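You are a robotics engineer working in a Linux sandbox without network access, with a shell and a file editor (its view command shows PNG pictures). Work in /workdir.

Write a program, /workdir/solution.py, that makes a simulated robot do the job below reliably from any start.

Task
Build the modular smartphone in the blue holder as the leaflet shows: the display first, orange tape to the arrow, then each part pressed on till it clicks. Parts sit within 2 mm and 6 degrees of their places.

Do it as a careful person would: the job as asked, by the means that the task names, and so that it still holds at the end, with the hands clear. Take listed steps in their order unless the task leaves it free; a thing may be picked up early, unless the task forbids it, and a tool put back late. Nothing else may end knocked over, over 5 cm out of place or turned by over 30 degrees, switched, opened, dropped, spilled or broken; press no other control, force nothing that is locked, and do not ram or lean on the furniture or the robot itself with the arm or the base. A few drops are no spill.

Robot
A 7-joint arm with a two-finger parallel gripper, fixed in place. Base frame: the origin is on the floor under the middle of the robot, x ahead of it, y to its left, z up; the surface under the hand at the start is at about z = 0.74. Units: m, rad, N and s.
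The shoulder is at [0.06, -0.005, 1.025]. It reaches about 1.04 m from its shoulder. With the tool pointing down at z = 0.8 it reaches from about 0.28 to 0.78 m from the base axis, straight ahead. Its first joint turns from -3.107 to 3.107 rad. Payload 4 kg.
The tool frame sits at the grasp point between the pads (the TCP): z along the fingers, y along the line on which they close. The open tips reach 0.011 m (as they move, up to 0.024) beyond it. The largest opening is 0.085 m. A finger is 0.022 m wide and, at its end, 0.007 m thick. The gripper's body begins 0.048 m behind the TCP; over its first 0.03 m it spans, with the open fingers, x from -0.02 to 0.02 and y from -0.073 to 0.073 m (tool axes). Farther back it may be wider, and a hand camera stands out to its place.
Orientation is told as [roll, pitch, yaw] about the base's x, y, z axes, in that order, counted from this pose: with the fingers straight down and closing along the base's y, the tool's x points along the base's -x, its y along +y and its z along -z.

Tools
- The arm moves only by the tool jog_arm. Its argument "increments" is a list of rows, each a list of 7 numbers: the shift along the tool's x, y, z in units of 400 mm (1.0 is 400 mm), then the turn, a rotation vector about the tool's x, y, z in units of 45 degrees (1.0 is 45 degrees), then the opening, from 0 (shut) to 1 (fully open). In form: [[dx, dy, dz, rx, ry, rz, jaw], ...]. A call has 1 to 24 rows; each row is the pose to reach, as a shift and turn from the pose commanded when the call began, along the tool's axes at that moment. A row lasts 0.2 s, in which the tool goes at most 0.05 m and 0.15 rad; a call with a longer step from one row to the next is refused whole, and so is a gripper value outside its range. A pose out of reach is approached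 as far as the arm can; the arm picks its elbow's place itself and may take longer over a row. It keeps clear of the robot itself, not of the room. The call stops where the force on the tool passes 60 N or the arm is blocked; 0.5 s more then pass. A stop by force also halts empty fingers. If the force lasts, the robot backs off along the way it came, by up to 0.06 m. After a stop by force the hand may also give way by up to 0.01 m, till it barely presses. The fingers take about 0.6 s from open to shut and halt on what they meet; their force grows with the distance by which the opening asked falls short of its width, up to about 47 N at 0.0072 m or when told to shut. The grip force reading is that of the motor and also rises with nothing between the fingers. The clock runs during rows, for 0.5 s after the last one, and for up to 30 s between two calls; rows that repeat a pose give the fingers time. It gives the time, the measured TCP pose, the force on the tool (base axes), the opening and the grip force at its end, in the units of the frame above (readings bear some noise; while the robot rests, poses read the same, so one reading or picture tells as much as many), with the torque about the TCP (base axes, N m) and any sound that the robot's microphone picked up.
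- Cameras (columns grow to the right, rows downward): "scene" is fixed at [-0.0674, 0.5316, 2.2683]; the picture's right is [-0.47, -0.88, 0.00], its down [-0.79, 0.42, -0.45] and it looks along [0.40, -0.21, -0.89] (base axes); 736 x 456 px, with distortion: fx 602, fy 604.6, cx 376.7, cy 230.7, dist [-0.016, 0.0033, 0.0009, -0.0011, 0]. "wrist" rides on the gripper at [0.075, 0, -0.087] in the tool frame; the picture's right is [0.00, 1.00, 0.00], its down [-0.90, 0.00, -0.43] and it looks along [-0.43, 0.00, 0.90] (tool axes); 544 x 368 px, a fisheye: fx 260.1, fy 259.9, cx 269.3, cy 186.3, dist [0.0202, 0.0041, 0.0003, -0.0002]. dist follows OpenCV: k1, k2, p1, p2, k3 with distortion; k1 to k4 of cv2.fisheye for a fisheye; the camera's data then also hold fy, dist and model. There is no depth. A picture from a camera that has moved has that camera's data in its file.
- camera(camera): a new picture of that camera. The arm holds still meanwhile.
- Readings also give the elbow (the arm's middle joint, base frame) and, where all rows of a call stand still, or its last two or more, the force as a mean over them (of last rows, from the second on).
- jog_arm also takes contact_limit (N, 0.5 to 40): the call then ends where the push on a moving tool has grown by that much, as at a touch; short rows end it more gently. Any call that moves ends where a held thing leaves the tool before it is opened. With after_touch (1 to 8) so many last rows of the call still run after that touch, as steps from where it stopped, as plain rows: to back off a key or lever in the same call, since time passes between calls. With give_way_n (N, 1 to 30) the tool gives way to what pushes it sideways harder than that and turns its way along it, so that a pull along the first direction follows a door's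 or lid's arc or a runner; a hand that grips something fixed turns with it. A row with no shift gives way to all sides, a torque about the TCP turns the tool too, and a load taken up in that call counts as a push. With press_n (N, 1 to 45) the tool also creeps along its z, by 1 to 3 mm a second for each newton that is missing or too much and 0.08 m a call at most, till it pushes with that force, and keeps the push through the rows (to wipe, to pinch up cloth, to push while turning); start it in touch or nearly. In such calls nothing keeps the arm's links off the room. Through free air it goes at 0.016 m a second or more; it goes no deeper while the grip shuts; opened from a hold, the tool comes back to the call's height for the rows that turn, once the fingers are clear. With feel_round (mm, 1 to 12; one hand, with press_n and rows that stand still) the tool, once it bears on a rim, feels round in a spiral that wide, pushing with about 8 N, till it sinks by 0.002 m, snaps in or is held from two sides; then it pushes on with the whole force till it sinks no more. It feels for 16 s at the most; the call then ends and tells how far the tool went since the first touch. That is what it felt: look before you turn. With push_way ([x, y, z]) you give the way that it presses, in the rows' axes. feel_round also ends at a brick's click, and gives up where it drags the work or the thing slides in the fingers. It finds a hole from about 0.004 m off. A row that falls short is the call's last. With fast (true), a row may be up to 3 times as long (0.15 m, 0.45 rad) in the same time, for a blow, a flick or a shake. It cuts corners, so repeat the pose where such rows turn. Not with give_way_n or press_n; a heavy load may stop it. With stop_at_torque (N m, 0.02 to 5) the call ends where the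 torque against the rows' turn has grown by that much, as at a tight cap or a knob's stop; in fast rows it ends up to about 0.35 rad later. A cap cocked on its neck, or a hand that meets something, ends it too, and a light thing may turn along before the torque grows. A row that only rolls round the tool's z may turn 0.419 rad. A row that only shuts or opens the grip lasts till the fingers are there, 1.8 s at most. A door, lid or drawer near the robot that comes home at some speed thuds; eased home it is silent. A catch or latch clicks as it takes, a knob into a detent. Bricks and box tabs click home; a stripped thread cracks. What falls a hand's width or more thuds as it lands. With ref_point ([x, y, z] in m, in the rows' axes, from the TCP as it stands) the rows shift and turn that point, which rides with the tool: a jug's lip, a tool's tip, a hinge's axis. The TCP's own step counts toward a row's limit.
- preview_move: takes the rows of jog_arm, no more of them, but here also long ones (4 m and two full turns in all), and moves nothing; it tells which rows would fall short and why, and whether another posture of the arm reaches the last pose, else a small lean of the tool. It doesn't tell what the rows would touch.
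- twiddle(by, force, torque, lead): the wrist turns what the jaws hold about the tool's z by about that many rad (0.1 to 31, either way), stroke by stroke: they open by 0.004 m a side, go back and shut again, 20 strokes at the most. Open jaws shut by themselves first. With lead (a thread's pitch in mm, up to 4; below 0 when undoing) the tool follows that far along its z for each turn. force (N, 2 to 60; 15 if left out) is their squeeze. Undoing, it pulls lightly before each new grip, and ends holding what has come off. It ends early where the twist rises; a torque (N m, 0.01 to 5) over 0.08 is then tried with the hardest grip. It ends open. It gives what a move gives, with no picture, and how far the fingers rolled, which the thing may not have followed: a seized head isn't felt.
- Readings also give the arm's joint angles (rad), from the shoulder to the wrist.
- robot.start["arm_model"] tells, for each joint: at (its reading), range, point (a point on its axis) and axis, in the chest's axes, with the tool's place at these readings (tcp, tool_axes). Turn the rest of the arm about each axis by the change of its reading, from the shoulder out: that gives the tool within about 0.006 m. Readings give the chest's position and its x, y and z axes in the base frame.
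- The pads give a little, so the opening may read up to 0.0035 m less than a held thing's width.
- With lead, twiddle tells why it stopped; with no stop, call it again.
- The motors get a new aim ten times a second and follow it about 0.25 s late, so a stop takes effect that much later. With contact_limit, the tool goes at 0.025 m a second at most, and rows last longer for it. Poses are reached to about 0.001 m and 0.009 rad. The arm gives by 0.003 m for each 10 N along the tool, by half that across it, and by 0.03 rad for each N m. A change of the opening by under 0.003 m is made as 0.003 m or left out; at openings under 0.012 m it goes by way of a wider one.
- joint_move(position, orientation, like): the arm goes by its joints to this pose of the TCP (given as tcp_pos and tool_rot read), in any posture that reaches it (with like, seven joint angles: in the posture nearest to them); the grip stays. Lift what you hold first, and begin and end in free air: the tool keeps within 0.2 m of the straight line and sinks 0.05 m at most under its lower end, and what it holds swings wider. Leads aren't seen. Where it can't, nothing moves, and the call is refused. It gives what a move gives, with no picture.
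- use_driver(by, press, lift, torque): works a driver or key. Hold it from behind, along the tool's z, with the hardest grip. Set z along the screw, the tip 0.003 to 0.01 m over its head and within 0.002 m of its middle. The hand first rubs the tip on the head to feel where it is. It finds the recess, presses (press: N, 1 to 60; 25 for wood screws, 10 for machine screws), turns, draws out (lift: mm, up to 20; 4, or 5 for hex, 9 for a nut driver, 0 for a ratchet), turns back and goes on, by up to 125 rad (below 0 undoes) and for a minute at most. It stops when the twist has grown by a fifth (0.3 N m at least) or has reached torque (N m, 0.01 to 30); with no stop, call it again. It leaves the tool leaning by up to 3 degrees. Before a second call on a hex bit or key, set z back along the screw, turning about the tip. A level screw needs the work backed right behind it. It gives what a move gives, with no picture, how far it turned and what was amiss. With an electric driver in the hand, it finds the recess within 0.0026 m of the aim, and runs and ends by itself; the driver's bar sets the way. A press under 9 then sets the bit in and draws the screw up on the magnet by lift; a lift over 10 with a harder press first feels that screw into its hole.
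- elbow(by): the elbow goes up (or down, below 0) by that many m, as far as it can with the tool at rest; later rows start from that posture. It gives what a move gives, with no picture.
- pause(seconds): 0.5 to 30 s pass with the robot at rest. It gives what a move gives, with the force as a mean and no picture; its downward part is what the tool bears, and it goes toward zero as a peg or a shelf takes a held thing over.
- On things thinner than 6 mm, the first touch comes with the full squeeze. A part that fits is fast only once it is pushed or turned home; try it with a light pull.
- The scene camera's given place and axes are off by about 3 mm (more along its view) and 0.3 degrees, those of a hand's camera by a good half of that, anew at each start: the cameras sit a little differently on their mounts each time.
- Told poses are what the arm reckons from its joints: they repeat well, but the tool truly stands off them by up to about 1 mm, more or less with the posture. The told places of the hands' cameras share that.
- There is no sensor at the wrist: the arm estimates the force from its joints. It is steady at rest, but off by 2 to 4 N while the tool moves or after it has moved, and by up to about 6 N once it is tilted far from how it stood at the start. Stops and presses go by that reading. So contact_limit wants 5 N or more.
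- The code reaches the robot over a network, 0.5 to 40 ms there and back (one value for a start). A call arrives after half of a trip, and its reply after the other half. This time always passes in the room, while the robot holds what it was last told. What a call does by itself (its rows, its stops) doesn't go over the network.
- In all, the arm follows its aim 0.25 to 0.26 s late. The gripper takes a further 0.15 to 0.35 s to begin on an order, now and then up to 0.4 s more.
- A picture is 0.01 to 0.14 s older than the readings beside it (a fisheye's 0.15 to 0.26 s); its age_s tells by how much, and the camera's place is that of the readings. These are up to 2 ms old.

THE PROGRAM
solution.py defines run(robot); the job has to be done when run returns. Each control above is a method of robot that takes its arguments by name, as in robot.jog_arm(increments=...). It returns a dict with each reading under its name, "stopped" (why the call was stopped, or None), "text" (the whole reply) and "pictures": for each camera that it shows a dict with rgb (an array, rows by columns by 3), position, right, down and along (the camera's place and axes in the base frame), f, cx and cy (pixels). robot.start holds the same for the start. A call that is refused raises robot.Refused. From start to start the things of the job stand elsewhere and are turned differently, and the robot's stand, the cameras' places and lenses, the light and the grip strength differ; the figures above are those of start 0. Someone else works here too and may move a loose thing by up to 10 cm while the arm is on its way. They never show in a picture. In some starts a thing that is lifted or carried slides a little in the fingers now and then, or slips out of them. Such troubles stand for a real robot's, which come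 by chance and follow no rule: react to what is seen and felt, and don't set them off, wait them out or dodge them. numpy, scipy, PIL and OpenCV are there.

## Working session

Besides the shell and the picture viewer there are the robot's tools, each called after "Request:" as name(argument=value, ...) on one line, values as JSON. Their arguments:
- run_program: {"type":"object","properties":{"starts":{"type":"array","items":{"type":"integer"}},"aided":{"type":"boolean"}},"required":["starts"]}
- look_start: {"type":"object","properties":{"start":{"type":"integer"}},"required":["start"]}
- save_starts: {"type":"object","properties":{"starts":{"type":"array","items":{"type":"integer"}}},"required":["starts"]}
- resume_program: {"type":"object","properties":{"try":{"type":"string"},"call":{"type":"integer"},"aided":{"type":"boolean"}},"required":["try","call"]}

Start 0 reads:
time_s: 0.0
tcp_pos: [0.5093, -0.1899, 0.9836]
tool_rot: [0.0, -0.002, 0.0]
wrist_force: [0.1, 0.1, 0.3]
ft_torque: [-0.01, 0.02, 0.0]
gripper_width: 0.0853
grasp_force: 0.1
joint angles: [0.028, 0.527, 0.695, 1.461, -0.346, 1.276, -2.44]
elbow: [0.276, -0.001, 1.3862]
chest position: [0.0, -0.0001, 1.0249]
chest axes: [[1.0, -0.0002, 0.0], [0.0002, 1.0, 0.0], [0.0, 0.0, 1.0]]
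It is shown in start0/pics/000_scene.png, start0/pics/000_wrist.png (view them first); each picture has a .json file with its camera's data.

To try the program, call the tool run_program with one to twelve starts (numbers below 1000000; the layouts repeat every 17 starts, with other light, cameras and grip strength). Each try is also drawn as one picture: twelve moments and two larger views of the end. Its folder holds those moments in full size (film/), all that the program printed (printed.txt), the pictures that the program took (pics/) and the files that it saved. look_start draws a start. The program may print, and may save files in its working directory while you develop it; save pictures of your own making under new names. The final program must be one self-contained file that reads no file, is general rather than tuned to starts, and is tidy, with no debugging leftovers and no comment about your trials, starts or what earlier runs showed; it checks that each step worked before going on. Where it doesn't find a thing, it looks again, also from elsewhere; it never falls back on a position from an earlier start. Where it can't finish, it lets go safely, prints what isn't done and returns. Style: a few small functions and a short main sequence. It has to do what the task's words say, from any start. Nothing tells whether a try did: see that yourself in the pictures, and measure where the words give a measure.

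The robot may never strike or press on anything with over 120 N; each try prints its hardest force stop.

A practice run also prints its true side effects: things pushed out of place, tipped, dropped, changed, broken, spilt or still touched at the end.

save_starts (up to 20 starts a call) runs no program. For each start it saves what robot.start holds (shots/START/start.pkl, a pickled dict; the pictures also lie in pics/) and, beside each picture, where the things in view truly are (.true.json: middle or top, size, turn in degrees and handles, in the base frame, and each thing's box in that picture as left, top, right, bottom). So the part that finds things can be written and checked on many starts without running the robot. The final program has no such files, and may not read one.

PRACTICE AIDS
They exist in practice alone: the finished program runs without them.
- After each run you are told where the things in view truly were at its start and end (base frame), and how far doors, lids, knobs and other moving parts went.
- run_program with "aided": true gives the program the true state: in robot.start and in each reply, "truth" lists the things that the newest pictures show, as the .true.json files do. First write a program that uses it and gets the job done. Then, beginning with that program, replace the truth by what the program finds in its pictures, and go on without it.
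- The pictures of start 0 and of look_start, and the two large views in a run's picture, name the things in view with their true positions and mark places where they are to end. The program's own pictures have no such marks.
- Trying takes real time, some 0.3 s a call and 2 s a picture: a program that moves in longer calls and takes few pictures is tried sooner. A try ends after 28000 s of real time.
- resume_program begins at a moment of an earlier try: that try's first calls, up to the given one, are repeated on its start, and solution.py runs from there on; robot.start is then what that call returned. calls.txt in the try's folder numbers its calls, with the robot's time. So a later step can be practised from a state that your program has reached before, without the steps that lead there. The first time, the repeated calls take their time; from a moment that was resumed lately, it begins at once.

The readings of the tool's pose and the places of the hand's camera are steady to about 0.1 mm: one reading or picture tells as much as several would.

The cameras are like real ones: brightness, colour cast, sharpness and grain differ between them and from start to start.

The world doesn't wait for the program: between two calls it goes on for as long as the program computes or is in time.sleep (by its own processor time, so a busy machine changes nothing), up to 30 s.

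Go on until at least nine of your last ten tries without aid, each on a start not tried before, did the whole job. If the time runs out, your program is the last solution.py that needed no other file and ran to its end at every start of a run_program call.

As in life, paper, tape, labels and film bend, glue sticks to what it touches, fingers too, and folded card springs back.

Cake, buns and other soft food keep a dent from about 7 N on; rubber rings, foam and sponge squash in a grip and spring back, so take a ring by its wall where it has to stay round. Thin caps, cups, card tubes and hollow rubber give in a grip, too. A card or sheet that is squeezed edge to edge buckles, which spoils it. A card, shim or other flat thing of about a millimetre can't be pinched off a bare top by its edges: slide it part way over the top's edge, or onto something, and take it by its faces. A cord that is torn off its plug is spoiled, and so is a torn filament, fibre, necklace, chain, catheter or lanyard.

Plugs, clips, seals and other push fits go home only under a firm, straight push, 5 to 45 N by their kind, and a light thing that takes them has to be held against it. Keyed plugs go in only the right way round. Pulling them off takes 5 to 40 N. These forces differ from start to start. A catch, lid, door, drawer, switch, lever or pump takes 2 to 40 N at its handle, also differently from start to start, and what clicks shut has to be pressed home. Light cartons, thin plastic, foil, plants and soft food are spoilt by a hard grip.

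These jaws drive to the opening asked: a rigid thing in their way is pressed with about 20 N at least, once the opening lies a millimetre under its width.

```bash
cd /workdir; ls -laR . | head -50; cat start0/pics/*.json; nproc; python3 -c "import cv2, numpy, scipy; print(cv2.__version__, numpy.__version__, scipy.__version__)"
```

```text
.:
total 16
drwxr-xr-x  4 agent agent 4096 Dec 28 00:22 .
drwxr-xr-x 22 root  root  4096 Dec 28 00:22 ..
drwxr-xr-x  2 agent agent 4096 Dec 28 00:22 pics
drwxr-xr-x  3 agent agent 4096 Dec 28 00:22 start0

./pics:
total 8
drwxr-xr-x 2 agent agent 4096 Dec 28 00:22 .
drwxr-xr-x 4 agent agent 4096 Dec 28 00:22 ..

./start0:
total 12
drwxr-xr-x 3 agent agent 4096 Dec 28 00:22 .
drwxr-xr-x 4 agent agent 4096 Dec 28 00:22 ..
drwxr-xr-x 2 agent agent 4096 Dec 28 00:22 pics

./start0/pics:
total 772
drwxr-xr-x 2 agent agent   4096 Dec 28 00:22 .
drwxr-xr-x 3 agent agent   4096 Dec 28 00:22 ..
-rw-r--r-- 1 agent agent    278 Jan  1  1970 000_scene.json
-rw-r--r-- 1 agent agent 506612 Jan  1  1970 000_scene.png
-rw-r--r-- 1 agent agent    267 Jan  1  1970 000_wrist.json
-rw-r--r-- 1 agent agent 262605 Jan  1  1970 000_wrist.png
{"position": [-0.0674, 0.5316, 2.2683], "right": [-0.4721, -0.8816, 0.0], "down": [-0.7857, 0.4207, -0.4535], "along": [0.3998, -0.2141, -0.8913], "f": 602.0, "cx": 376.7, "cy": 230.7, "fy": 604.6, "dist": [-0.016, 0.0033, 0.0009, -0.0011, 0], "model": "radial", "age_s": 0.117}{"position": [0.4338, -0.19, 1.0706], "right": [-0.0003, 1.0, 0.0007], "down": [0.9027, 0.0, 0.4303], "along": [0.4303, 0.0007, -0.9027], "f": 260.1, "cx": 269.3, "cy": 186.3, "fy": 259.9, "dist": [0.0202, 0.0041, 0.0003, -0.0002], "model": "fisheye", "age_s": 0.209}2
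4.12.0 2.3.5 1.16.1
```

View /workdir/start0/pics/000_scene.png

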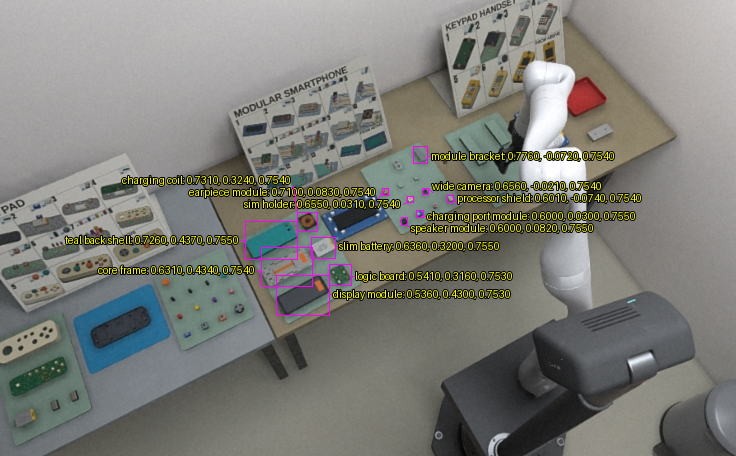

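View /workdir/start0/pics/000_wrist.png

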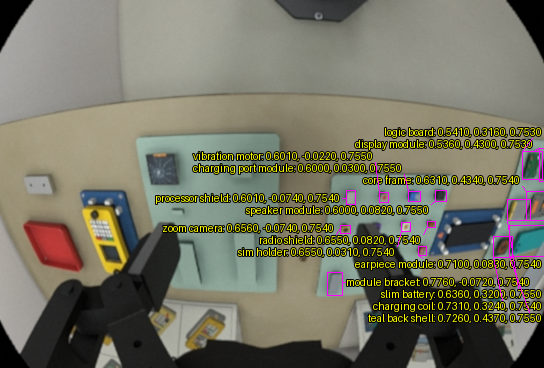

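Request:
save_starts(starts=[0,1,2,3,4,5,6,7,8,9,10,11,12,13,14,15,16])

```text
shots/0: start.pkl, pics/000_scene.true.json, pics/000_wrist.true.json
shots/1: start.pkl, pics/000_scene.true.json, pics/000_wrist.true.json
shots/2: start.pkl, pics/000_scene.true.json, pics/000_wrist.true.json
shots/3: start.pkl, pics/000_scene.true.json, pics/000_wrist.true.json
shots/4: start.pkl, pics/000_scene.true.json, pics/000_wrist.true.json
shots/5: start.pkl, pics/000_scene.true.json, pics/000_wrist.true.json
shots/6: start.pkl, pics/000_scene.true.json, pics/000_wrist.true.json
shots/7: start.pkl, pics/000_scene.true.json, pics/000_wrist.true.json
shots/8: start.pkl, pics/000_scene.true.json, pics/000_wrist.true.json
shots/9: start.pkl, pics/000_scene.true.json, pics/000_wrist.true.json
shots/10: start.pkl, pics/000_scene.true.json, pics/000_wrist.true.json
shots/11: start.pkl, pics/000_scene.true.json, pics/000_wrist.true.json
shots/12: start.pkl, pics/000_scene.true.json, pics/000_wrist.true.json
shots/13: start.pkl, pics/000_scene.true.json, pics/000_wrist.true.json
shots/14: start.pkl, pics/000_scene.true.json, pics/000_wrist.true.json
shots/15: start.pkl, pics/000_scene.true.json, pics/000_wrist.true.json
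shots/16: start.pkl, pics/000_scene.true.json, pics/000_wrist.true.json
```

Request:
look_start(start=1)

```text
time_s: 0.0
tcp_pos: [0.3348, 0.316, 1.0429]
tool_rot: [0.0, -0.002, -0.002]
wrist_force: [0.0, 0.0, 0.0]
ft_torque: [0.0, 0.01, 0.0]
gripper_width: 0.0851
grasp_force: 0.1
joint angles: [0.819, 0.276, -0.045, 1.545, 0.014, 1.321, 2.276]
elbow: [0.1418, 0.08, 1.4299]
chest position: [-0.0, -0.0, 1.0249]
chest axes: [[1.0, -0.0002, 0.0], [0.0002, 1.0, 0.0], [0.0, 0.0, 1.0]]
pictures: runs/002_start1/pics/000_scene.png, runs/002_start1/pics/000_wrist.png
```

View /workdir/runs/002_start1/pics/000_scene.png

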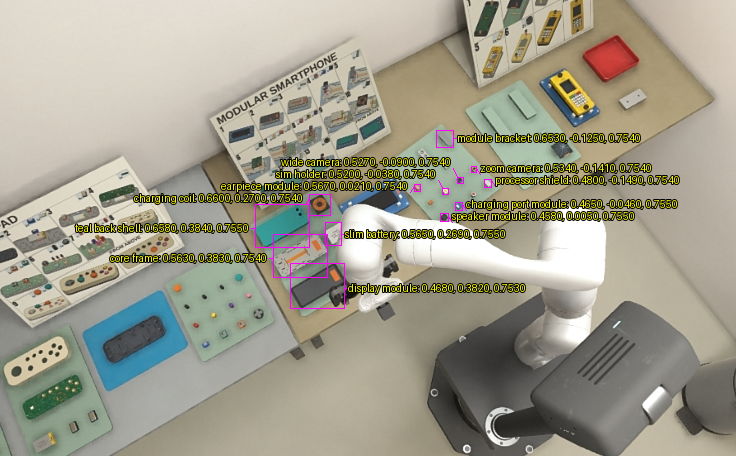

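View /workdir/runs/002_start1/pics/000_wrist.png

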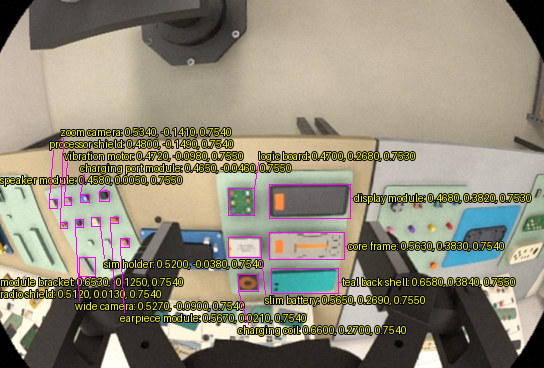

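```bash
cd /workdir; ls -R shots/0 runs; cat shots/0/pics/000_scene.true.json; echo; cat shots/0/pics/000_wrist.true.json; python3 -c "
import pickle
d=pickle.load(open('shots/0/start.pkl','rb'))
for k,v in d.items():
    if k=='pictures':
        for c,p in v.items(): print(c,{a:(b if a!='rgb' else b.shape) for a,b in p.items()})
    else: print(k,v)
"
```

```text
runs:
002_start1

runs/002_start1:
pics

runs/002_start1/pics:
000_scene.json
000_scene.png
000_wrist.json
000_wrist.png

shots/0:
pics
start.pkl

shots/0/pics:
000_scene.json
000_scene.png
000_scene.true.json
000_wrist.json
000_wrist.png
000_wrist.true.json
{"time_s": 0.0, "things": [{"name": "display module", "centre": [0.536, 0.43, 0.753], "size": [0.134, 0.06, 0.003], "yaw": -88.0, "tilt": 0, "foot_top_z": [0.752, 0.755], "box": [276, 275, 329, 315]}, {"name": "core frame", "centre": [0.631, 0.434, 0.754], "size": [0.134, 0.06, 0.005], "yaw": -88.0, "tilt": 0, "foot_top_z": [0.752, 0.757], "box": [261, 247, 312, 286]}, {"name": "speaker module", "centre": [0.6, 0.082, 0.755], "size": [0.016, 0.016, 0.006], "yaw": -90.0, "tilt": 0, "foot_top_z": [0.752, 0.758], "box": [401, 217, 407, 225]}, {"name": "charging port module", "centre": [0.6, 0.03, 0.755], "size": [0.016, 0.014, 0.006], "yaw": -90.0, "tilt": 0, "foot_top_z": [0.752, 0.758], "box": [416, 210, 423, 217]}, {"name": "vibration motor", "centre": [0.601, -0.022, 0.755], "size": [0.012, 0.012, 0.006], "yaw": -90.0, "tilt": 0, "foot_top_z": [0.752, 0.758]}, {"name": "module bracket", "centre": [0.776, -0.072, 0.754], "size": [0.018, 0.053, 0.005], "yaw": -90.0, "tilt": 0, "foot_top_z": [0.752, 0.757], "box": [413, 146, 427, 163]}, {"name": "logic board", "centre": [0.541, 0.316, 0.753], "size": [0.041, 0.052, 0.003], "yaw": -88.0, "tilt": 0, "foot_top_z":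 [0.752, 0.755], "box": [329, 264, 351, 285]}, {"name": "processor shield", "centre": [0.601, -0.074, 0.754], "size": [0.012, 0.018, 0.005], "yaw": -90.0, "tilt": 0, "foot_top_z": [0.752, 0.757], "box": [447, 195, 453, 202]}, {"name": "radio shield", "centre": [0.655, 0.082, 0.754], "size": [0.012, 0.009, 0.005], "yaw": -90.0, "tilt": 0, "foot_top_z": [0.752, 0.757]}, {"name": "sim holder", "centre": [0.655, 0.031, 0.754], "size": [0.012, 0.014, 0.005], "yaw": -90.0, "tilt": 0, "foot_top_z": [0.752, 0.757], "box": [407, 196, 413, 202]}, {"name": "wide camera", "centre": [0.656, -0.021, 0.754], "size": [0.012, 0.014, 0.005], "yaw": -90.0, "tilt": 0, "foot_top_z": [0.752, 0.757], "box": [422, 188, 428, 194]}, {"name": "zoom camera", "centre": [0.656, -0.074, 0.754], "size": [0.012, 0.011, 0.005], "yaw": -90.0, "tilt": 0, "foot_top_z": [0.752, 0.757]}, {"name": "earpiece module", "centre": [0.71, 0.083, 0.754], "size": [0.012, 0.016, 0.005], "yaw": -90.0, "tilt": 0, "foot_top_z": [0.752, 0.757], "box": [382, 188, 388, 195]}, {"name": "slim battery", "centre": [0.636, 0.32, 0.755], "size": [0.056, 0.042, 0.006], "yaw": -88.0, "tilt": 0, "foot_top_z": [0.752, 0.758], "box": [311, 237, 335, 258]}, {"name": "charging coil", "centre": [0.731, 0.324, 0.754], "size": [0.04, 0.046, 0.005], "yaw": -88.0, "tilt": 0, "foot_top_z": [0.752, 0.757], "box": [297, 212, 317, 231]}, {"name": "teal back shell", "centre": [0.726, 0.437, 0.755], "size": [0.134, 0.06, 0.01], "yaw": -88.0, "tilt": 0, "foot_top_z": [0.75, 0.76], "box": [245, 221, 297, 259]}]}
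{"time_s": 0.0, "things": [{"name": "display module", "centre": [0.536, 0.43, 0.753], "size": [0.134, 0.06, 0.003], "yaw": -88.0, "tilt": 0, "foot_top_z": [0.752, 0.755], "box": [539, 148, 574, 181]}, {"name": "core frame", "centre": [0.631, 0.434, 0.754], "size": [0.134, 0.06, 0.005], "yaw": -88.0, "tilt": 0, "foot_top_z": [0.752, 0.757], "box": [526, 191, 562, 220]}, {"name": "speaker module", "centre": [0.6, 0.082, 0.755], "size": [0.016, 0.016, 0.006], "yaw": -90.0, "tilt": 0, "foot_top_z": [0.752, 0.758], "box": [435, 190, 446, 201]}, {"name": "charging port module", "centre": [0.6, 0.03, 0.755], "size": [0.016, 0.014, 0.006], "yaw": -90.0, "tilt": 0, "foot_top_z": [0.752, 0.758], "box": [408, 191, 420, 201]}, {"name": "vibration motor", "centre": [0.601, -0.022, 0.755], "size": [0.012, 0.012, 0.006], "yaw": -90.0, "tilt": 0, "foot_top_z": [0.752, 0.758], "box": [379, 192, 388, 202]}, {"name": "module bracket", "centre": [0.776, -0.072, 0.754], "size": [0.018, 0.053, 0.005], "yaw": -90.0, "tilt": 0, "foot_top_z": [0.752, 0.757], "box": [327, 272, 342, 295]}, {"name": "logic board", "centre": [0.541, 0.316, 0.753], "size": [0.041, 0.052, 0.003], "yaw": -88.0, "tilt": 0, "foot_top_z": [0.752, 0.755], "box": [522, 151, 542, 179]}, {"name": "processor shield", "centre": [0.601, -0.074, 0.754], "size": [0.012, 0.018, 0.005], "yaw": -90.0, "tilt": 0, "foot_top_z": [0.752, 0.757], "box": [346, 190, 355, 204]}, {"name": "radio shield", "centre": [0.655, 0.082, 0.754], "size": [0.012, 0.009, 0.005], "yaw": -90.0, "tilt": 0, "foot_top_z": [0.752, 0.757], "box": [427, 221, 435, 227]}, {"name": "sim holder", "centre": [0.655, 0.031, 0.754], "size": [0.012, 0.014, 0.005], "yaw": -90.0, "tilt": 0, "foot_top_z": [0.752, 0.757], "box": [401, 222, 410, 231]}, {"name": "wide camera",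 "centre": [0.656, -0.021, 0.754], "size": [0.012, 0.014, 0.005], "yaw": -90.0, "tilt": 0, "foot_top_z": [0.752, 0.757]}, {"name": "zoom camera", "centre": [0.656, -0.074, 0.754], "size": [0.012, 0.011, 0.005], "yaw": -90.0, "tilt": 0, "foot_top_z": [0.752, 0.757], "box": [340, 225, 350, 233]}, {"name": "earpiece module", "centre": [0.71, 0.083, 0.754], "size": [0.012, 0.016, 0.005], "yaw": -90.0, "tilt": 0, "foot_top_z": [0.752, 0.757], "box": [418, 246, 426, 255]}, {"name": "slim battery", "centre": [0.636, 0.32, 0.755], "size": [0.056, 0.042, 0.006], "yaw": -88.0, "tilt": 0, "foot_top_z": [0.752, 0.758], "box": [507, 199, 530, 220]}, {"name": "charging coil", "centre": [0.731, 0.324, 0.754], "size": [0.04, 0.046, 0.005], "yaw": -88.0, "tilt": 0, "foot_top_z": [0.752, 0.757], "box": [493, 236, 512, 257]}, {"name": "teal back shell", "centre": [0.726, 0.437, 0.755], "size": [0.134, 0.06, 0.01], "yaw": -88.0, "tilt": 0, "foot_top_z": [0.75, 0.76], "box": [509, 225, 549, 256]}]}stopped None
text time_s: 0.0
tcp_pos: [0.5093, -0.1899, 0.9836]
tool_rot: [0.0, -0.002, 0.0]
wrist_force: [0.1, 0.1, 0.3]
ft_torque: [-0.01, 0.02, 0.0]
gripper_width: 0.0853
grasp_force: 0.1
joint angles: [0.028, 0.527, 0.695, 1.461, -0.346, 1.276, -2.44]
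elbow: [0.276, -0.001, 1.3862]
chest position: [0.0, -0.0001, 1.0249]
chest axes: [[1.0, -0.0002, 0.0], [0.0002, 1.0, 0.0], [0.0, 0.0, 1.0]]
time_s 0.0
tcp_pos [0.5093, -0.1899, 0.9836]
tool_rot [0.0, -0.002, 0.0]
wrist_force [0.1, 0.1, 0.3]
ft_torque [-0.01, 0.02, 0.0]
gripper_width 0.0853
grasp_force 0.1
joint angles [0.028, 0.527, 0.695, 1.461, -0.346, 1.276, -2.44]
elbow [0.276, -0.001, 1.3862]
chest position [0.0, -0.0001, 1.0249]
chest axes [[1.0, -0.0002, 0.0], [0.0002, 1.0, 0.0], [0.0, 0.0, 1.0]]
scene {'position': array([-0.0674,  0.5316,  2.2683]), 'right': array([-0.4721, -0.8816,  0.    ]), 'down': array([-0.7857,  0.4207, -0.4535]), 'along': array([ 0.3998, -0.2141, -0.8913]), 'f': 602.0, 'cx': 376.7, 'cy': 230.7, 'fy': 604.6, 'dist': array([-0.016 ,  0.0033,  0.0009, -0.0011,  0.    ]), 'model': 'radial', 'age_s': 0.117, 'rgb': (456, 736, 3)}
wrist {'position': array([ 0.4338, -0.19  ,  1.0706]), 'right': array([-3.e-04,  1.e+00,  7.e-04]), 'down': array([0.9027, 0.    , 0.4303]), 'along': array([ 4.303e-01,  7.000e-04, -9.027e-01]), 'f': 260.1, 'cx': 269.3, 'cy': 186.3, 'fy': 259.9, 'dist': array([ 0.0202,  0.0041,  0.0003, -0.0002]), 'model': 'fisheye', 'age_s': 0.209, 'rgb': (368, 544, 3)}
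arm_model {'at': [0.02705, 0.52796, 0.69551, 1.46119, -0.3447, 1.27601, -2.44014], 'range': [[-3.05433, 3.05433], [-2.19911, 2.19911], [-3.05433, 3.05433], [0.03491, 2.53073], [-3.05433, 3.05433], [-2.04204, 2.04204], [-3.05433, 3.05433]], 'point': [[0.06, 0.0, -0.1284], [0.0601, -0.0054, 0.0], [0.1663, -0.0089, 0.1817], [0.2756, -0.001, 0.3614], [0.4314, -0.1247, 0.2989], [0.509, -0.1899, 0.2682], [0.5093, -0.1898, 0.1007]], 'axis': [[0.0, 0.0, 1.0], [-0.0271, 0.9996, 0.0], [-0.5036, -0.0137, -0.8639], [0.5324, 0.7825, -0.3228], [-0.7314, 0.6173, 0.29], [0.6451, 0.7641, 0.0007], [-0.0009, -0.0002, 1.0]], 'slides': [False, False, False, False, False, False, False], 'tcp': [0.5094, -0.1897, -0.0413], 'tool_axes': [[-1.0, -0.0003, -0.0009], [-0.0003, 1.0, 0.0002], [0.0009, 0.0002, -1.0]]}
```

```bash
cd /workdir; python3 -c "
import json,pickle
for s in range(17):
    d=pickle.load(open(f'shots/{s}/start.pkl','rb'))
    print('START',s,d['tcp_pos'],d['tool_rot'],d['pictures']['scene']['position'], d['pictures']['scene']['f'], d['pictures']['wrist']['f'],d['pictures']['wrist']['position']-d['tcp_pos'])
    T={}
    for c in ['scene','wrist']:
        for t in json.load(open(f'shots/{s}/pics/000_{c}.true.json'))['things']: T[t['name']]=t
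    for n,t in T.items(): print('   ',n,t['centre'],t['size'],t['yaw'],t['foot_top_z'], [k for k in t if k not in ('name','centre','size','yaw','tilt','foot_top_z','box')])
" | head -150
```

```text
START 0 [0.5093, -0.1899, 0.9836] [0.0, -0.002, 0.0] [-0.0674  0.5316  2.2683] 602.0 260.1 [-7.55e-02 -1.00e-04  8.70e-02]
    display module [0.536, 0.43, 0.753] [0.134, 0.06, 0.003] -88.0 [0.752, 0.755] []
    core frame [0.631, 0.434, 0.754] [0.134, 0.06, 0.005] -88.0 [0.752, 0.757] []
    speaker module [0.6, 0.082, 0.755] [0.016, 0.016, 0.006] -90.0 [0.752, 0.758] []
    charging port module [0.6, 0.03, 0.755] [0.016, 0.014, 0.006] -90.0 [0.752, 0.758] []
    vibration motor [0.601, -0.022, 0.755] [0.012, 0.012, 0.006] -90.0 [0.752, 0.758] []
    module bracket [0.776, -0.072, 0.754] [0.018, 0.053, 0.005] -90.0 [0.752, 0.757] []
    logic board [0.541, 0.316, 0.753] [0.041, 0.052, 0.003] -88.0 [0.752, 0.755] []
    processor shield [0.601, -0.074, 0.754] [0.012, 0.018, 0.005] -90.0 [0.752, 0.757] []
    radio shield [0.655, 0.082, 0.754] [0.012, 0.009, 0.005] -90.0 [0.752, 0.757] []
    sim holder [0.655, 0.031, 0.754] [0.012, 0.014, 0.005] -90.0 [0.752, 0.757] []
    wide camera [0.656, -0.021, 0.754] [0.012, 0.014, 0.005] -90.0 [0.752, 0.757] []
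    zoom camera [0.656, -0.074, 0.754] [0.012, 0.011, 0.005] -90.0 [0.752, 0.757] []
    earpiece module [0.71, 0.083, 0.754] [0.012, 0.016, 0.005] -90.0 [0.752, 0.757] []
    slim battery [0.636, 0.32, 0.755] [0.056, 0.042, 0.006] -88.0 [0.752, 0.758] []
    charging coil [0.731, 0.324, 0.754] [0.04, 0.046, 0.005] -88.0 [0.752, 0.757] []
    teal back shell [0.726, 0.437, 0.755] [0.134, 0.06, 0.01] -88.0 [0.75, 0.76] []
START 1 [0.3348, 0.316, 1.0429] [0.0, -0.002, -0.002] [0.0574 0.4502 2.2389] 602.0 260.1 [-0.0751 -0.0007  0.0874]
    display module [0.468, 0.382, 0.753] [0.134, 0.06, 0.003] -89.0 [0.752, 0.755] []
    core frame [0.563, 0.383, 0.754] [0.134, 0.06, 0.005] -89.0 [0.752, 0.757] []
    speaker module [0.458, 0.005, 0.755] [0.016, 0.016, 0.006] -82.0 [0.752, 0.758] []
    charging port module [0.465, -0.046, 0.755] [0.016, 0.014, 0.006] -82.0 [0.752, 0.758] []
    vibration motor [0.472, -0.098, 0.755] [0.012, 0.012, 0.006] -82.0 [0.752, 0.758] []
    module bracket [0.653, -0.125, 0.754] [0.018, 0.053, 0.005] -82.0 [0.752, 0.757] []
    logic board [0.47, 0.268, 0.753] [0.041, 0.052, 0.003] -89.0 [0.752, 0.755] []
    processor shield [0.48, -0.149, 0.754] [0.012, 0.018, 0.005] -82.0 [0.752, 0.757] []
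    radio shield [0.512, 0.013, 0.754] [0.012, 0.009, 0.005] -82.0 [0.752, 0.757] []
    sim holder [0.52, -0.038, 0.754] [0.012, 0.014, 0.005] -82.0 [0.752, 0.757] []
    wide camera [0.527, -0.09, 0.754] [0.012, 0.014, 0.005] -82.0 [0.752, 0.757] []
    zoom camera [0.534, -0.141, 0.754] [0.012, 0.011, 0.005] -82.0 [0.752, 0.757] []
    earpiece module [0.567, 0.021, 0.754] [0.012, 0.016, 0.005] -82.0 [0.752, 0.757] []
    slim battery [0.565, 0.269, 0.755] [0.056, 0.042, 0.006] -89.0 [0.752, 0.758] []
    charging coil [0.66, 0.27, 0.754] [0.04, 0.046, 0.005] -89.0 [0.752, 0.757] []
    teal back shell [0.658, 0.384, 0.755] [0.134, 0.06, 0.01] -89.0 [0.75, 0.76] []
START 2 [0.4855, 0.0388, 1.0756] [0.0, 0.0, 0.0] [-0.3196  0.4343  2.2242] 602.0 260.1 [-0.0758 -0.0003  0.0874]
    display module [0.557, 0.301, 0.753] [0.134, 0.06, 0.003] -90.0 [0.752, 0.755] []
    core frame [0.652, 0.3, 0.754] [0.134, 0.06, 0.005] -90.0 [0.752, 0.757] []
    speaker module [0.527, -0.106, 0.755] [0.016, 0.016, 0.006] -90.0 [0.752, 0.758] []
    charging port module [0.526, -0.158, 0.755] [0.016, 0.014, 0.006] -90.0 [0.752, 0.758] []
    vibration motor [0.526, -0.21, 0.755] [0.012, 0.012, 0.006] -90.0 [0.752, 0.758] []
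    module bracket [0.701, -0.263, 0.754] [0.018, 0.053, 0.005] -90.0 [0.752, 0.757] []
    logic board [0.556, 0.187, 0.753] [0.041, 0.052, 0.003] -90.0 [0.752, 0.755] []
    processor shield [0.526, -0.262, 0.754] [0.012, 0.018, 0.005] -90.0 [0.752, 0.757] []
    radio shield [0.582, -0.106, 0.754] [0.012, 0.009, 0.005] -90.0 [0.752, 0.757] []
    sim holder [0.581, -0.158, 0.754] [0.012, 0.014, 0.005] -90.0 [0.752, 0.757] []
    wide camera [0.581, -0.21, 0.754] [0.012, 0.014, 0.005] -90.0 [0.752, 0.757] []
    zoom camera [0.581, -0.262, 0.754] [0.012, 0.011, 0.005] -90.0 [0.752, 0.757] []
    earpiece module [0.637, -0.106, 0.754] [0.012, 0.016, 0.005] -90.0 [0.752, 0.757] []
    slim battery [0.651, 0.186, 0.755] [0.056, 0.042, 0.006] -90.0 [0.752, 0.758] []
    charging coil [0.746, 0.186, 0.754] [0.04, 0.046, 0.005] -90.0 [0.752, 0.757] []
    teal back shell [0.747, 0.3, 0.755] [0.134, 0.06, 0.01] -90.0 [0.75, 0.76] []
START 3 [0.4486, 0.0998, 1.0676] [0.0, 0.0, 0.0] [-0.2218  1.2194  2.1194] 602.0 260.1 [-0.0748 -0.0006  0.0873]
    display module [0.475, 0.335, 0.753] [0.134, 0.06, 0.003] -87.0 [0.752, 0.755] []
    core frame [0.569, 0.34, 0.754] [0.134, 0.06, 0.005] -87.0 [0.752, 0.757] []
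    speaker module [0.48, -0.057, 0.755] [0.016, 0.016, 0.006] -89.0 [0.752, 0.758] []
    charging port module [0.48, -0.109, 0.755] [0.016, 0.014, 0.006] -89.0 [0.752, 0.758] []
    vibration motor [0.481, -0.161, 0.755] [0.012, 0.012, 0.006] -89.0 [0.752, 0.758] []
    module bracket [0.657, -0.21, 0.754] [0.018, 0.053, 0.005] -89.0 [0.752, 0.757] []
    logic board [0.481, 0.221, 0.753] [0.041, 0.052, 0.003] -87.0 [0.752, 0.755] []
    processor shield [0.482, -0.213, 0.754] [0.012, 0.018, 0.005] -89.0 [0.752, 0.757] []
    radio shield [0.535, -0.056, 0.754] [0.012, 0.009, 0.005] -89.0 [0.752, 0.757] []
    sim holder [0.535, -0.108, 0.754] [0.012, 0.014, 0.005] -89.0 [0.752, 0.757] []
    wide camera [0.536, -0.16, 0.754] [0.012, 0.014, 0.005] -89.0 [0.752, 0.757] []
    zoom camera [0.537, -0.212, 0.754] [0.012, 0.011, 0.005] -89.0 [0.752, 0.757] []
    earpiece module [0.59, -0.055, 0.754] [0.012, 0.016, 0.005] -89.0 [0.752, 0.757] []
    slim battery [0.576, 0.226, 0.755] [0.056, 0.042, 0.006] -87.0 [0.752, 0.758] []
    charging coil [0.671, 0.232, 0.754] [0.04, 0.046, 0.005] -87.0 [0.752, 0.757] []
    teal back shell [0.664, 0.346, 0.755] [0.134, 0.06, 0.01] -87.0 [0.75, 0.76] []
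START 4 [0.5373, 0.0821, 1.0004] [0.0, 0.0, 0.0] [0.1103 0.9752 2.2272] 602.0 260.1 [-0.0747  0.0008  0.0872]
    display module [0.508, 0.395, 0.753] [0.134, 0.06, 0.003] -92.0 [0.752, 0.755] []
    core frame [0.603, 0.392, 0.754] [0.134, 0.06, 0.005] -92.0 [0.752, 0.757] []
    speaker module [0.542, -0.007, 0.755] [0.016, 0.016, 0.006] -88.0 [0.752, 0.758] []
    charging port module [0.543, -0.059, 0.755] [0.016, 0.014, 0.006] -88.0 [0.752, 0.758] []
    vibration motor [0.544, -0.111, 0.755] [0.012, 0.012, 0.006] -88.0 [0.752, 0.758] []
    module bracket [0.721, -0.158, 0.754] [0.018, 0.053, 0.005] -88.0 [0.752, 0.757] []
    logic board [0.505, 0.281, 0.753] [0.041, 0.052, 0.003] -92.0 [0.752, 0.755] []
    processor shield [0.546, -0.163, 0.754] [0.012, 0.018, 0.005] -88.0 [0.752, 0.757] []
    radio shield [0.597, -0.005, 0.754] [0.012, 0.009, 0.005] -88.0 [0.752, 0.757] []
    sim holder [0.598, -0.057, 0.754] [0.012, 0.014, 0.005] -88.0 [0.752, 0.757] []
    wide camera [0.599, -0.109, 0.754] [0.012, 0.014, 0.005] -88.0 [0.752, 0.757] []
    zoom camera [0.601, -0.161, 0.754] [0.012, 0.011, 0.005] -88.0 [0.752, 0.757] []
    earpiece module [0.652, -0.004, 0.754] [0.012, 0.016, 0.005] -88.0 [0.752, 0.757] []
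    slim battery [0.6, 0.278, 0.755] [0.056, 0.042, 0.006] -92.0 [0.752, 0.758] []
    charging coil [0.695, 0.275, 0.754] [0.04, 0.046, 0.005] -92.0 [0.752, 0.757] []
    teal back shell [0.698, 0.389, 0.755] [0.134, 0.06, 0.01] -92.0 [0.75, 0.76] []
START 5 [0.5172, 0.1664, 0.9939] [0.0, 0.002, 0.0] [ 0.2426 -0.7931  1.5749] 602.0 260.1 [-0.0756 -0.0006  0.0874]
    display module [0.512, 0.296, 0.753] [0.134, 0.06, 0.003] -92.0 [0.752, 0.755] []
    core frame [0.607, 0.293, 0.754] [0.134, 0.06, 0.005] -92.0 [0.752, 0.757] []
    speaker module [0.47, -0.115, 0.755] [0.016, 0.016, 0.006] -82.0 [0.752, 0.758] []
    charging port module [0.478, -0.166, 0.755] [0.016, 0.014, 0.006] -82.0 [0.752, 0.758] []
    vibration motor [0.485, -0.218, 0.755] [0.012, 0.012, 0.006] -82.0 [0.752, 0.758] []
    module bracket [0.666, -0.245, 0.754] [0.018, 0.053, 0.005] -82.0 [0.752, 0.757] []
    logic board [0.509, 0.182, 0.753] [0.041, 0.052, 0.003] -92.0 [0.752, 0.755] []
    processor shield [0.492, -0.269, 0.754] [0.012, 0.018, 0.005] -82.0 [0.752, 0.757] []
    radio shield [0.525, -0.107, 0.754] [0.012, 0.009, 0.005] -82.0 [0.752, 0.757] []
    sim holder [0.532, -0.159, 0.754] [0.012, 0.014, 0.005] -82.0 [0.752, 0.757] []
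    wide camera [0.54, -0.21, 0.754] [0.012, 0.014, 0.005] -82.0 [0.752, 0.757] []
    zoom camera [0.547, -0.262, 0.754] [0.012, 0.011, 0.005] -82.0 [0.752, 0.757] []
    earpiece module [0.579, -0.099, 0.754] [0.012, 0.016, 0.005] -82.0 [0.752, 0.757] []
    slim battery [0.604, 0.18, 0.755] [0.056, 0.042, 0.006] -92.0 [0.752, 0.758] []
    charging coil [0.699, 0.177, 0.754] [0.04, 0.046, 0.005] -92.0 [0.752, 0.757] []
    teal back shell [0.702, 0.291, 0.755] [0.134, 0.06, 0.01] -92.0 [0.75, 0.76] []
START 6 [0.2845, 0.3277, 1.0195] [0.002, -0.002, 0.002] [0.0042 0.9607 2.2287] 602.0 260.1 [-0.0757 -0.0006  0.0871]
    display module [0.534, 0.496, 0.753] [0.134, 0.06, 0.003] -91.0 [0.752, 0.755] []
    core frame [0.629, 0.494, 0.754] [0.134, 0.06, 0.005] -91.0 [0.752, 0.757] []
    speaker module [0.542, 0.113, 0.755] [0.016, 0.016, 0.006] -89.0 [0.752, 0.758] []
    charging port module [0.543, 0.061, 0.755] [0.016, 0.014, 0.006] -89.0 [0.752, 0.758] []
    vibration motor [0.543, 0.009, 0.755] [0.012, 0.012, 0.006] -89.0 [0.752, 0.758] []
    module bracket [0.719, -0.041, 0.754] [0.018, 0.053, 0.005] -89.0 [0.752, 0.757] []
    logic board [0.532, 0.382, 0.753] [0.041, 0.052, 0.003] -91.0 [0.752, 0.755] []
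    processor shield [0.544, -0.043, 0.754] [0.012, 0.018, 0.005] -89.0 [0.752, 0.757] []
    sim holder [0.598, 0.062, 0.754] [0.012, 0.014, 0.005] -89.0 [0.752, 0.757] []
    zoom camera [0.599, -0.042, 0.754] [0.012, 0.011, 0.005] -89.0 [0.752, 0.757] []
    earpiece module [0.652, 0.114, 0.754] [0.012, 0.016, 0.005] -89.0 [0.752, 0.757] []
    slim battery [0.627, 0.38, 0.755] [0.056, 0.042, 0.006] -91.0 [0.752, 0.758] []
    charging coil [0.722, 0.378, 0.754] [0.04, 0.046, 0.005] -91.0 [0.752, 0.757] []
    teal back shell [0.724, 0.492, 0.755] [0.134, 0.06, 0.01] -91.0 [0.75, 0.76] []
    camera bezel [0.718, 0.037, 0.754] [0.017, 0.033, 0.004] -89.0 [0.752, 0.756] []
    lens ring [0.519, 0.23, 0.742] [0.014, 0.014, 0.004] 40.0 [0.74, 0.744] []
START 7 [0.4248, 0.1764, 1.0796] [0.0, 0.0, 0.0] [-0.1698  0.7093  2.2478] 602.0 260.1 [-0.0758 -0.0004  0.0873]
    display module [0.478, 0.381, 0.753] [0.134, 0.06, 0.003] -88.0 [0.752, 0.755] []
    core frame [0.573, 0.385, 0.754] [0.134, 0.06, 0.005] -88.0 [0.752, 0.757] []
    speaker module [0.487, -0.005, 0.755] [0.016, 0.016, 0.006] -90.0 [0.752, 0.758] []
    charging port module [0.487, -0.057, 0.755] [0.016, 0.014, 0.006] -90.0 [0.752, 0.758] []
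    vibration motor [0.487, -0.109, 0.755] [0.012, 0.012, 0.006] -90.0 [0.752, 0.758] []
    module bracket [0.662, -0.161, 0.754] [0.018, 0.053, 0.005] -90.0 [0.752, 0.757] []
    logic board [0.483, 0.267, 0.753] [0.041, 0.052, 0.003] -88.0 [0.752, 0.755] []
    processor shield [0.487, -0.161, 0.754] [0.012, 0.018, 0.005] -90.0 [0.752, 0.757] []
    radio shield [0.542, -0.005, 0.754] [0.012, 0.009, 0.005] -90.0 [0.752, 0.757] []
    sim holder [0.542, -0.057, 0.754] [0.012, 0.014, 0.005] -90.0 [0.752, 0.757] []
    wide camera [0.542, -0.109, 0.754] [0.012, 0.014, 0.005] -90.0 [0.752, 0.757] []
    zoom camera [0.542, -0.161, 0.754] [0.012, 0.011, 0.005] -90.0 [0.752, 0.757] []
    earpiece module [0.597, -0.005, 0.754] [0.012, 0.016, 0.005] -90.0 [0.752, 0.757] []
    slim battery [0.578, 0.271, 0.755] [0.056, 0.042, 0.006] -88.0 [0.752, 0.758] []
    charging coil [0.673, 0.275, 0.754] [0.04, 0.046, 0.005] -88.0 [0.752, 0.757] []
    teal back shell [0.668, 0.389, 0.755] [0.134, 0.06, 0.01] -88.0 [0.75, 0.76] []
START 8 [0.4813, -0.2538, 1.034] [0.0, -0.002, 0.0] [0.0434 0.9012 2.2352] 602.0 260.1 [-0.0747  0.0004  0.0873]
    display module [0.485, 0.348, 0.753] [0.134, 0.06, 0.003] -92.0 [0.752, 0.755] []
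    core frame [0.58, 0.345, 0.754] [0.134, 0.06, 0.005] -92.0 [0.752, 0.757] []
    speaker module [0.453, -0.067, 0.755] [0.016, 0.016, 0.006] -80.0 [0.752, 0.758] []
    charging port module [0.462, -0.118, 0.755] [0.016, 0.014, 0.006] -80.0 [0.752, 0.758] []
    vibration motor [0.471, -0.17, 0.755] [0.012, 0.012, 0.006] -80.0 [0.752, 0.758] []
    module bracket [0.652, -0.19, 0.754] [0.018, 0.053, 0.005] -80.0 [0.752, 0.757] []
    logic board [0.482, 0.234, 0.753] [0.041, 0.052, 0.003] -92.0 [0.752, 0.755] []
    processor shield [0.48, -0.221, 0.754] [0.012, 0.018, 0.005] -80.0 [0.752, 0.757] []
    radio shield [0.507, -0.058, 0.754] [0.012, 0.009, 0.005] -80.0 [0.752, 0.757] []
    sim holder [0.516, -0.109, 0.754] [0.012, 0.014, 0.005] -80.0 [0.752, 0.757] []
    wide camera [0.525, -0.16, 0.754] [0.012, 0.014, 0.005] -80.0 [0.752, 0.757] []
    zoom camera [0.534, -0.211, 0.754] [0.012, 0.011, 0.005] -80.0 [0.752, 0.757] []
    earpiece module [0.561, -0.048, 0.754] [0.012, 0.016, 0.005] -80.0 [0.752, 0.757] []Traceback (most recent call last):
  File "<string>", line 9, in <module>
    for n,t in T.items(): print('   ',n,t['centre'],t['size'],t['yaw'],t['foot_top_z'], [k for k in t if k not in ('name','centre','size','yaw','tilt','foot_top_z','box')])
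                          ~~~~~^^^^^^^^^^^^^^^^^^^^^^^^^^^^^^^^^^^^^^^^^^^^^^^^^^^^^^^^^^^^^^^^^^^^^^^^^^^^^^^^^^^^^^^^^^^^^^^^^^^^^^^^^^^^^^^^^^^^^^^^^^^^^^^^^^^^^^^^^^^^^
BrokenPipeError: [Errno 32] Broken pipe
```

```bash
cd /workdir; mkdir -p view; python3 -c "
import pickle,cv2,numpy as np
ims=[]
for s in range(17):
    d=pickle.load(open(f'shots/{s}/start.pkl','rb'))
    im=d['pictures']['scene']['rgb'][:,:,::-1].copy()
    cv2.putText(im,str(s),(10,40),0,1.2,(0,0,255),2)
    ims.append(im)
ims.append(ims[0]*0)
for k in range(3):
    g=np.vstack([np.hstack(ims[k*6+r*2:k*6+r*2+2]) for r in range(3)])
    cv2.imwrite(f'view/scenes{k}.png',g)
"
```

```text
(no output)
```

View /workdir/view/scenes0.png

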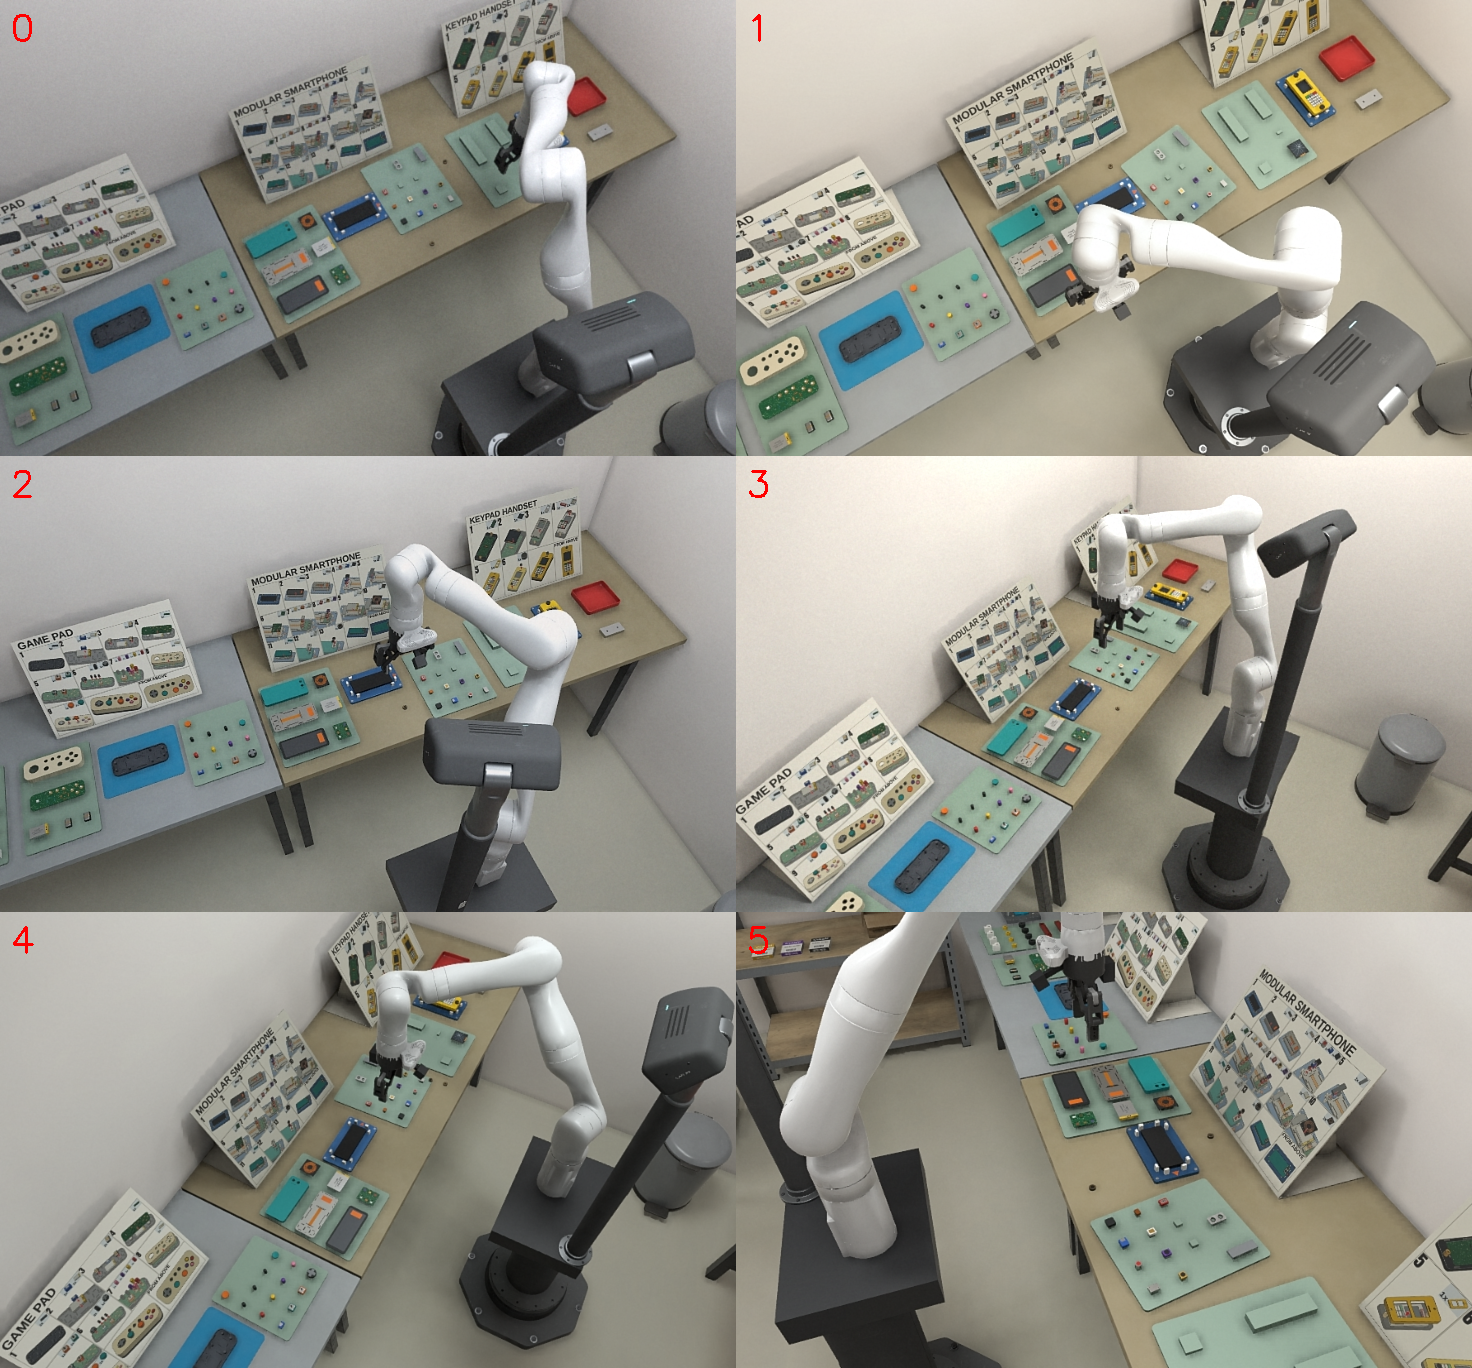

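```bash
cd /workdir; python3 -c "
import pickle,numpy as np,json
for s in range(17):
    T={}
    for c in ['scene','wrist']:
        for t in json.load(open(f'shots/{s}/pics/000_{c}.true.json'))['things']: T.setdefault(t['name'],[]).append(t)
    print(s,[(n,T[n][0]['centre'],T[n][0]['yaw']) for n in T if n in('display module','speaker module','lens ring','camera bezel') or 'hold' in n and 'sim' not in n], len(T))
d=pickle.load(open('shots/0/start.pkl','rb'))['pictures']['scene']
def ray(u,v): return d['along']+d['right']*(u-d['cx'])/d['f']+d['down']*(v-d['cy'])/d['fy']
for (u,v) in [(263,204),(391,148),(357,215),(431,244)]:
    r=ray(u,v); print(d['position']+r*(0.74-d['position'][2])/r[2])
for z in [0.9,0.95,1.0]:
  for (u,v) in [(228,102),(378,55)]:
    r=ray(u,v); print(d['position']+r*(z-d['position'][2])/r[2])
"
```

```text
0 [('display module', [0.536, 0.43, 0.753], -88.0), ('speaker module', [0.6, 0.082, 0.755], -90.0)] 16
1 [('display module', [0.468, 0.382, 0.753], -89.0), ('speaker module', [0.458, 0.005, 0.755], -82.0)] 16
2 [('display module', [0.557, 0.301, 0.753], -90.0), ('speaker module', [0.527, -0.106, 0.755], -90.0)] 16
3 [('display module', [0.475, 0.335, 0.753], -87.0), ('speaker module', [0.48, -0.057, 0.755], -89.0)] 16
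4 [('display module', [0.508, 0.395, 0.753], -92.0), ('speaker module', [0.542, -0.007, 0.755], -88.0)] 16
5 [('display module', [0.512, 0.296, 0.753], -92.0), ('speaker module', [0.47, -0.115, 0.755], -82.0)] 16
6 [('display module', [0.534, 0.496, 0.753], -91.0), ('speaker module', [0.542, 0.113, 0.755], -89.0), ('camera bezel', [0.718, 0.037, 0.754], -89.0), ('lens ring', [0.519, 0.23, 0.742], 40.0)] 16
7 [('display module', [0.478, 0.381, 0.753], -88.0), ('speaker module', [0.487, -0.005, 0.755], -90.0)] 16
8 [('display module', [0.485, 0.348, 0.753], -92.0), ('speaker module', [0.453, -0.067, 0.755], -80.0)] 16
9 [('display module', [0.535, 0.336, 0.753], -91.0), ('speaker module', [0.54, -0.041, 0.755], -83.0)] 16
10 [('display module', [0.565, 0.397, 0.753], -90.0), ('speaker module', [0.539, 0.031, 0.755], -90.0), ('camera bezel', [0.715, -0.045, 0.754], -90.0)] 16
11 [('display module', [0.419, 0.447, 0.753], -91.0), ('speaker module', [0.441, 0.05, 0.755], -90.0)] 16
12 [('display module', [0.556, 0.438, 0.753], -87.0), ('speaker module', [0.552, 0.079, 0.755], -101.0), ('camera bezel', [0.709, -0.031, 0.754], -101.0)] 16
13 [('display module', [0.473, 0.333, 0.753], -90.0), ('speaker module', [0.438, -0.037, 0.755], -87.0)] 16
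14 [('display module', [0.515, 0.447, 0.753], -90.0), ('speaker module', [0.539, 0.092, 0.755], -108.0), ('camera bezel', [0.681, -0.037, 0.754], -108.0)] 16
15 [('display module', [0.414, 0.297, 0.753], -91.0), ('speaker module', [0.382, -0.085, 0.755], -94.0)] 16
16 [('display module', [0.465, 0.447, 0.753], -90.0), ('speaker module', [0.474, 0.071, 0.755], -86.0)] 16
[0.85115815 0.41553022 0.74      ]
[ 0.84680907 -0.00762323  0.74      ]
[0.68960828 0.19071773 0.74      ]
[0.50902679 0.04940005 0.74      ]
[1.10962458 0.38372885 0.9       ]
[ 1.06237171 -0.07779668  0.9       ]
[1.06661411 0.38913231 0.95      ]
[ 1.02108794 -0.05552829  0.95      ]
[1.02360363 0.39453577 1.        ]
[ 0.97980417 -0.03325991  1.        ]
```

```bash
cd /workdir; mkdir -p dev; cat > dev/lib.py <<'EOF'
import numpy as np, cv2, pickle
from scipy.spatial.transform import Rotation as Rot
R0 = np.diag([-1.0, 1.0, -1.0])
def rot(yaw=0.0, pitch=0.0, roll=0.0):
    return Rot.from_euler('xyz', [roll, pitch, yaw]).as_matrix() @ R0
class Arm:
    def __init__(s, robot):
        s.r = robot; s.last = robot.start
        s.p = np.array(robot.start['tcp_pos'], float)
        s.R = Rot.from_euler('xyz', robot.start['tool_rot']).as_matrix() @ R0
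        s.jaw = 1.0
    def rows(s, poses):
        out = []
        for p, R, j in poses:
            d = s.R.T @ (p - s.p) / 0.4
            w = Rot.from_matrix(s.R.T @ R).as_rotvec() / (np.pi / 4)
            out.append([*map(float, d), *map(float, w), float(j)])
        return out
    def move(s, p=None, R=None, jaw=None, step=0.045, hold=0, **kw):
        p = s.p if p is None else np.array(p, float); R = s.R if R is None else R
        jaw = s.jaw if jaw is None else jaw
        w = Rot.from_matrix(s.R.T @ R).as_rotvec()
        n = max(1, int(np.ceil(max(np.linalg.norm(p - s.p) / step, np.linalg.norm(w) / 0.14))))
        path = [(s.p + (p - s.p) * k / n, s.R @ Rot.from_rotvec(w * k / n).as_matrix(), jaw) for k in range(1, n + 1)]
        path += [path[-1]] * hold
        for i in range(0, len(path), 24):
            c = path[i:i + 24]
            s.last = s.r.jog_arm(increments=s.rows(c), **kw)
            s.p, s.R = c[-1][0], c[-1][1]
            if s.last['stopped']:
                print('stopped', s.last['stopped']); break
        s.jaw = jaw
        return s.last
EOF
cat > dev/explore1.py <<'EOF'
CAM = np.array([0.075, 0, -0.087])
def run(robot):
    a = Arm(robot); shots = []
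    def snap(tag):
        r = robot.camera(camera='wrist')
        shots.append((tag, {k: v for k, v in r.items()}))
        print(tag, r.get('tcp_pos'), r.get('tool_rot'), a.p.round(4))
    r = a.move([0.6, 0.2, 1.0], rot())
    print(r['text']); print(r.keys(), r['pictures'].keys())
    snap('over')
    up = np.array([0.6, 0, 0.8]); n = np.array([-0.8, 0, 0.6])
    R = rot(0, -0.35)
    for v, ys in [(0.10, [0.05, 0.15, 0.25, 0.35]), (0.18, [0.35, 0.25, 0.15, 0.05]), (0.26, [0.05, 0.15, 0.25, 0.35])]:
        for y in ys:
            c = np.array([0.85, y, 0.74]) + up * v + n * 0.17
            a.move(c - R @ CAM, R, hold=2)
            snap('leaf')
    a.move([0.65, 0.2, 0.95], rot())
    for x, y, z in [(0.69, 0.19, 0.80), (0.55, 0.43, 0.80), (0.64, 0.43, 0.80), (0.73, 0.43, 0.80), (0.74, 0.32, 0.80), (0.65, 0.32, 0.80), (0.55, 0.32, 0.80),
                    (0.61, 0.055, 0.785), (0.61, -0.05, 0.785), (0.665, -0.05, 0.785), (0.665, 0.055, 0.785), (0.72, 0.055, 0.785), (0.77, 0.0, 0.785), (0.77, -0.07, 0.785)]:
        a.move([x + 0.02, y, z], rot(), hold=2); snap('top')
    pickle.dump(shots, open('shots.pkl', 'wb'))
    a.move([0.6, 0.2, 1.0], rot())
EOF
cat dev/lib.py dev/explore1.py > solution.py
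```

```text
(no output)
```

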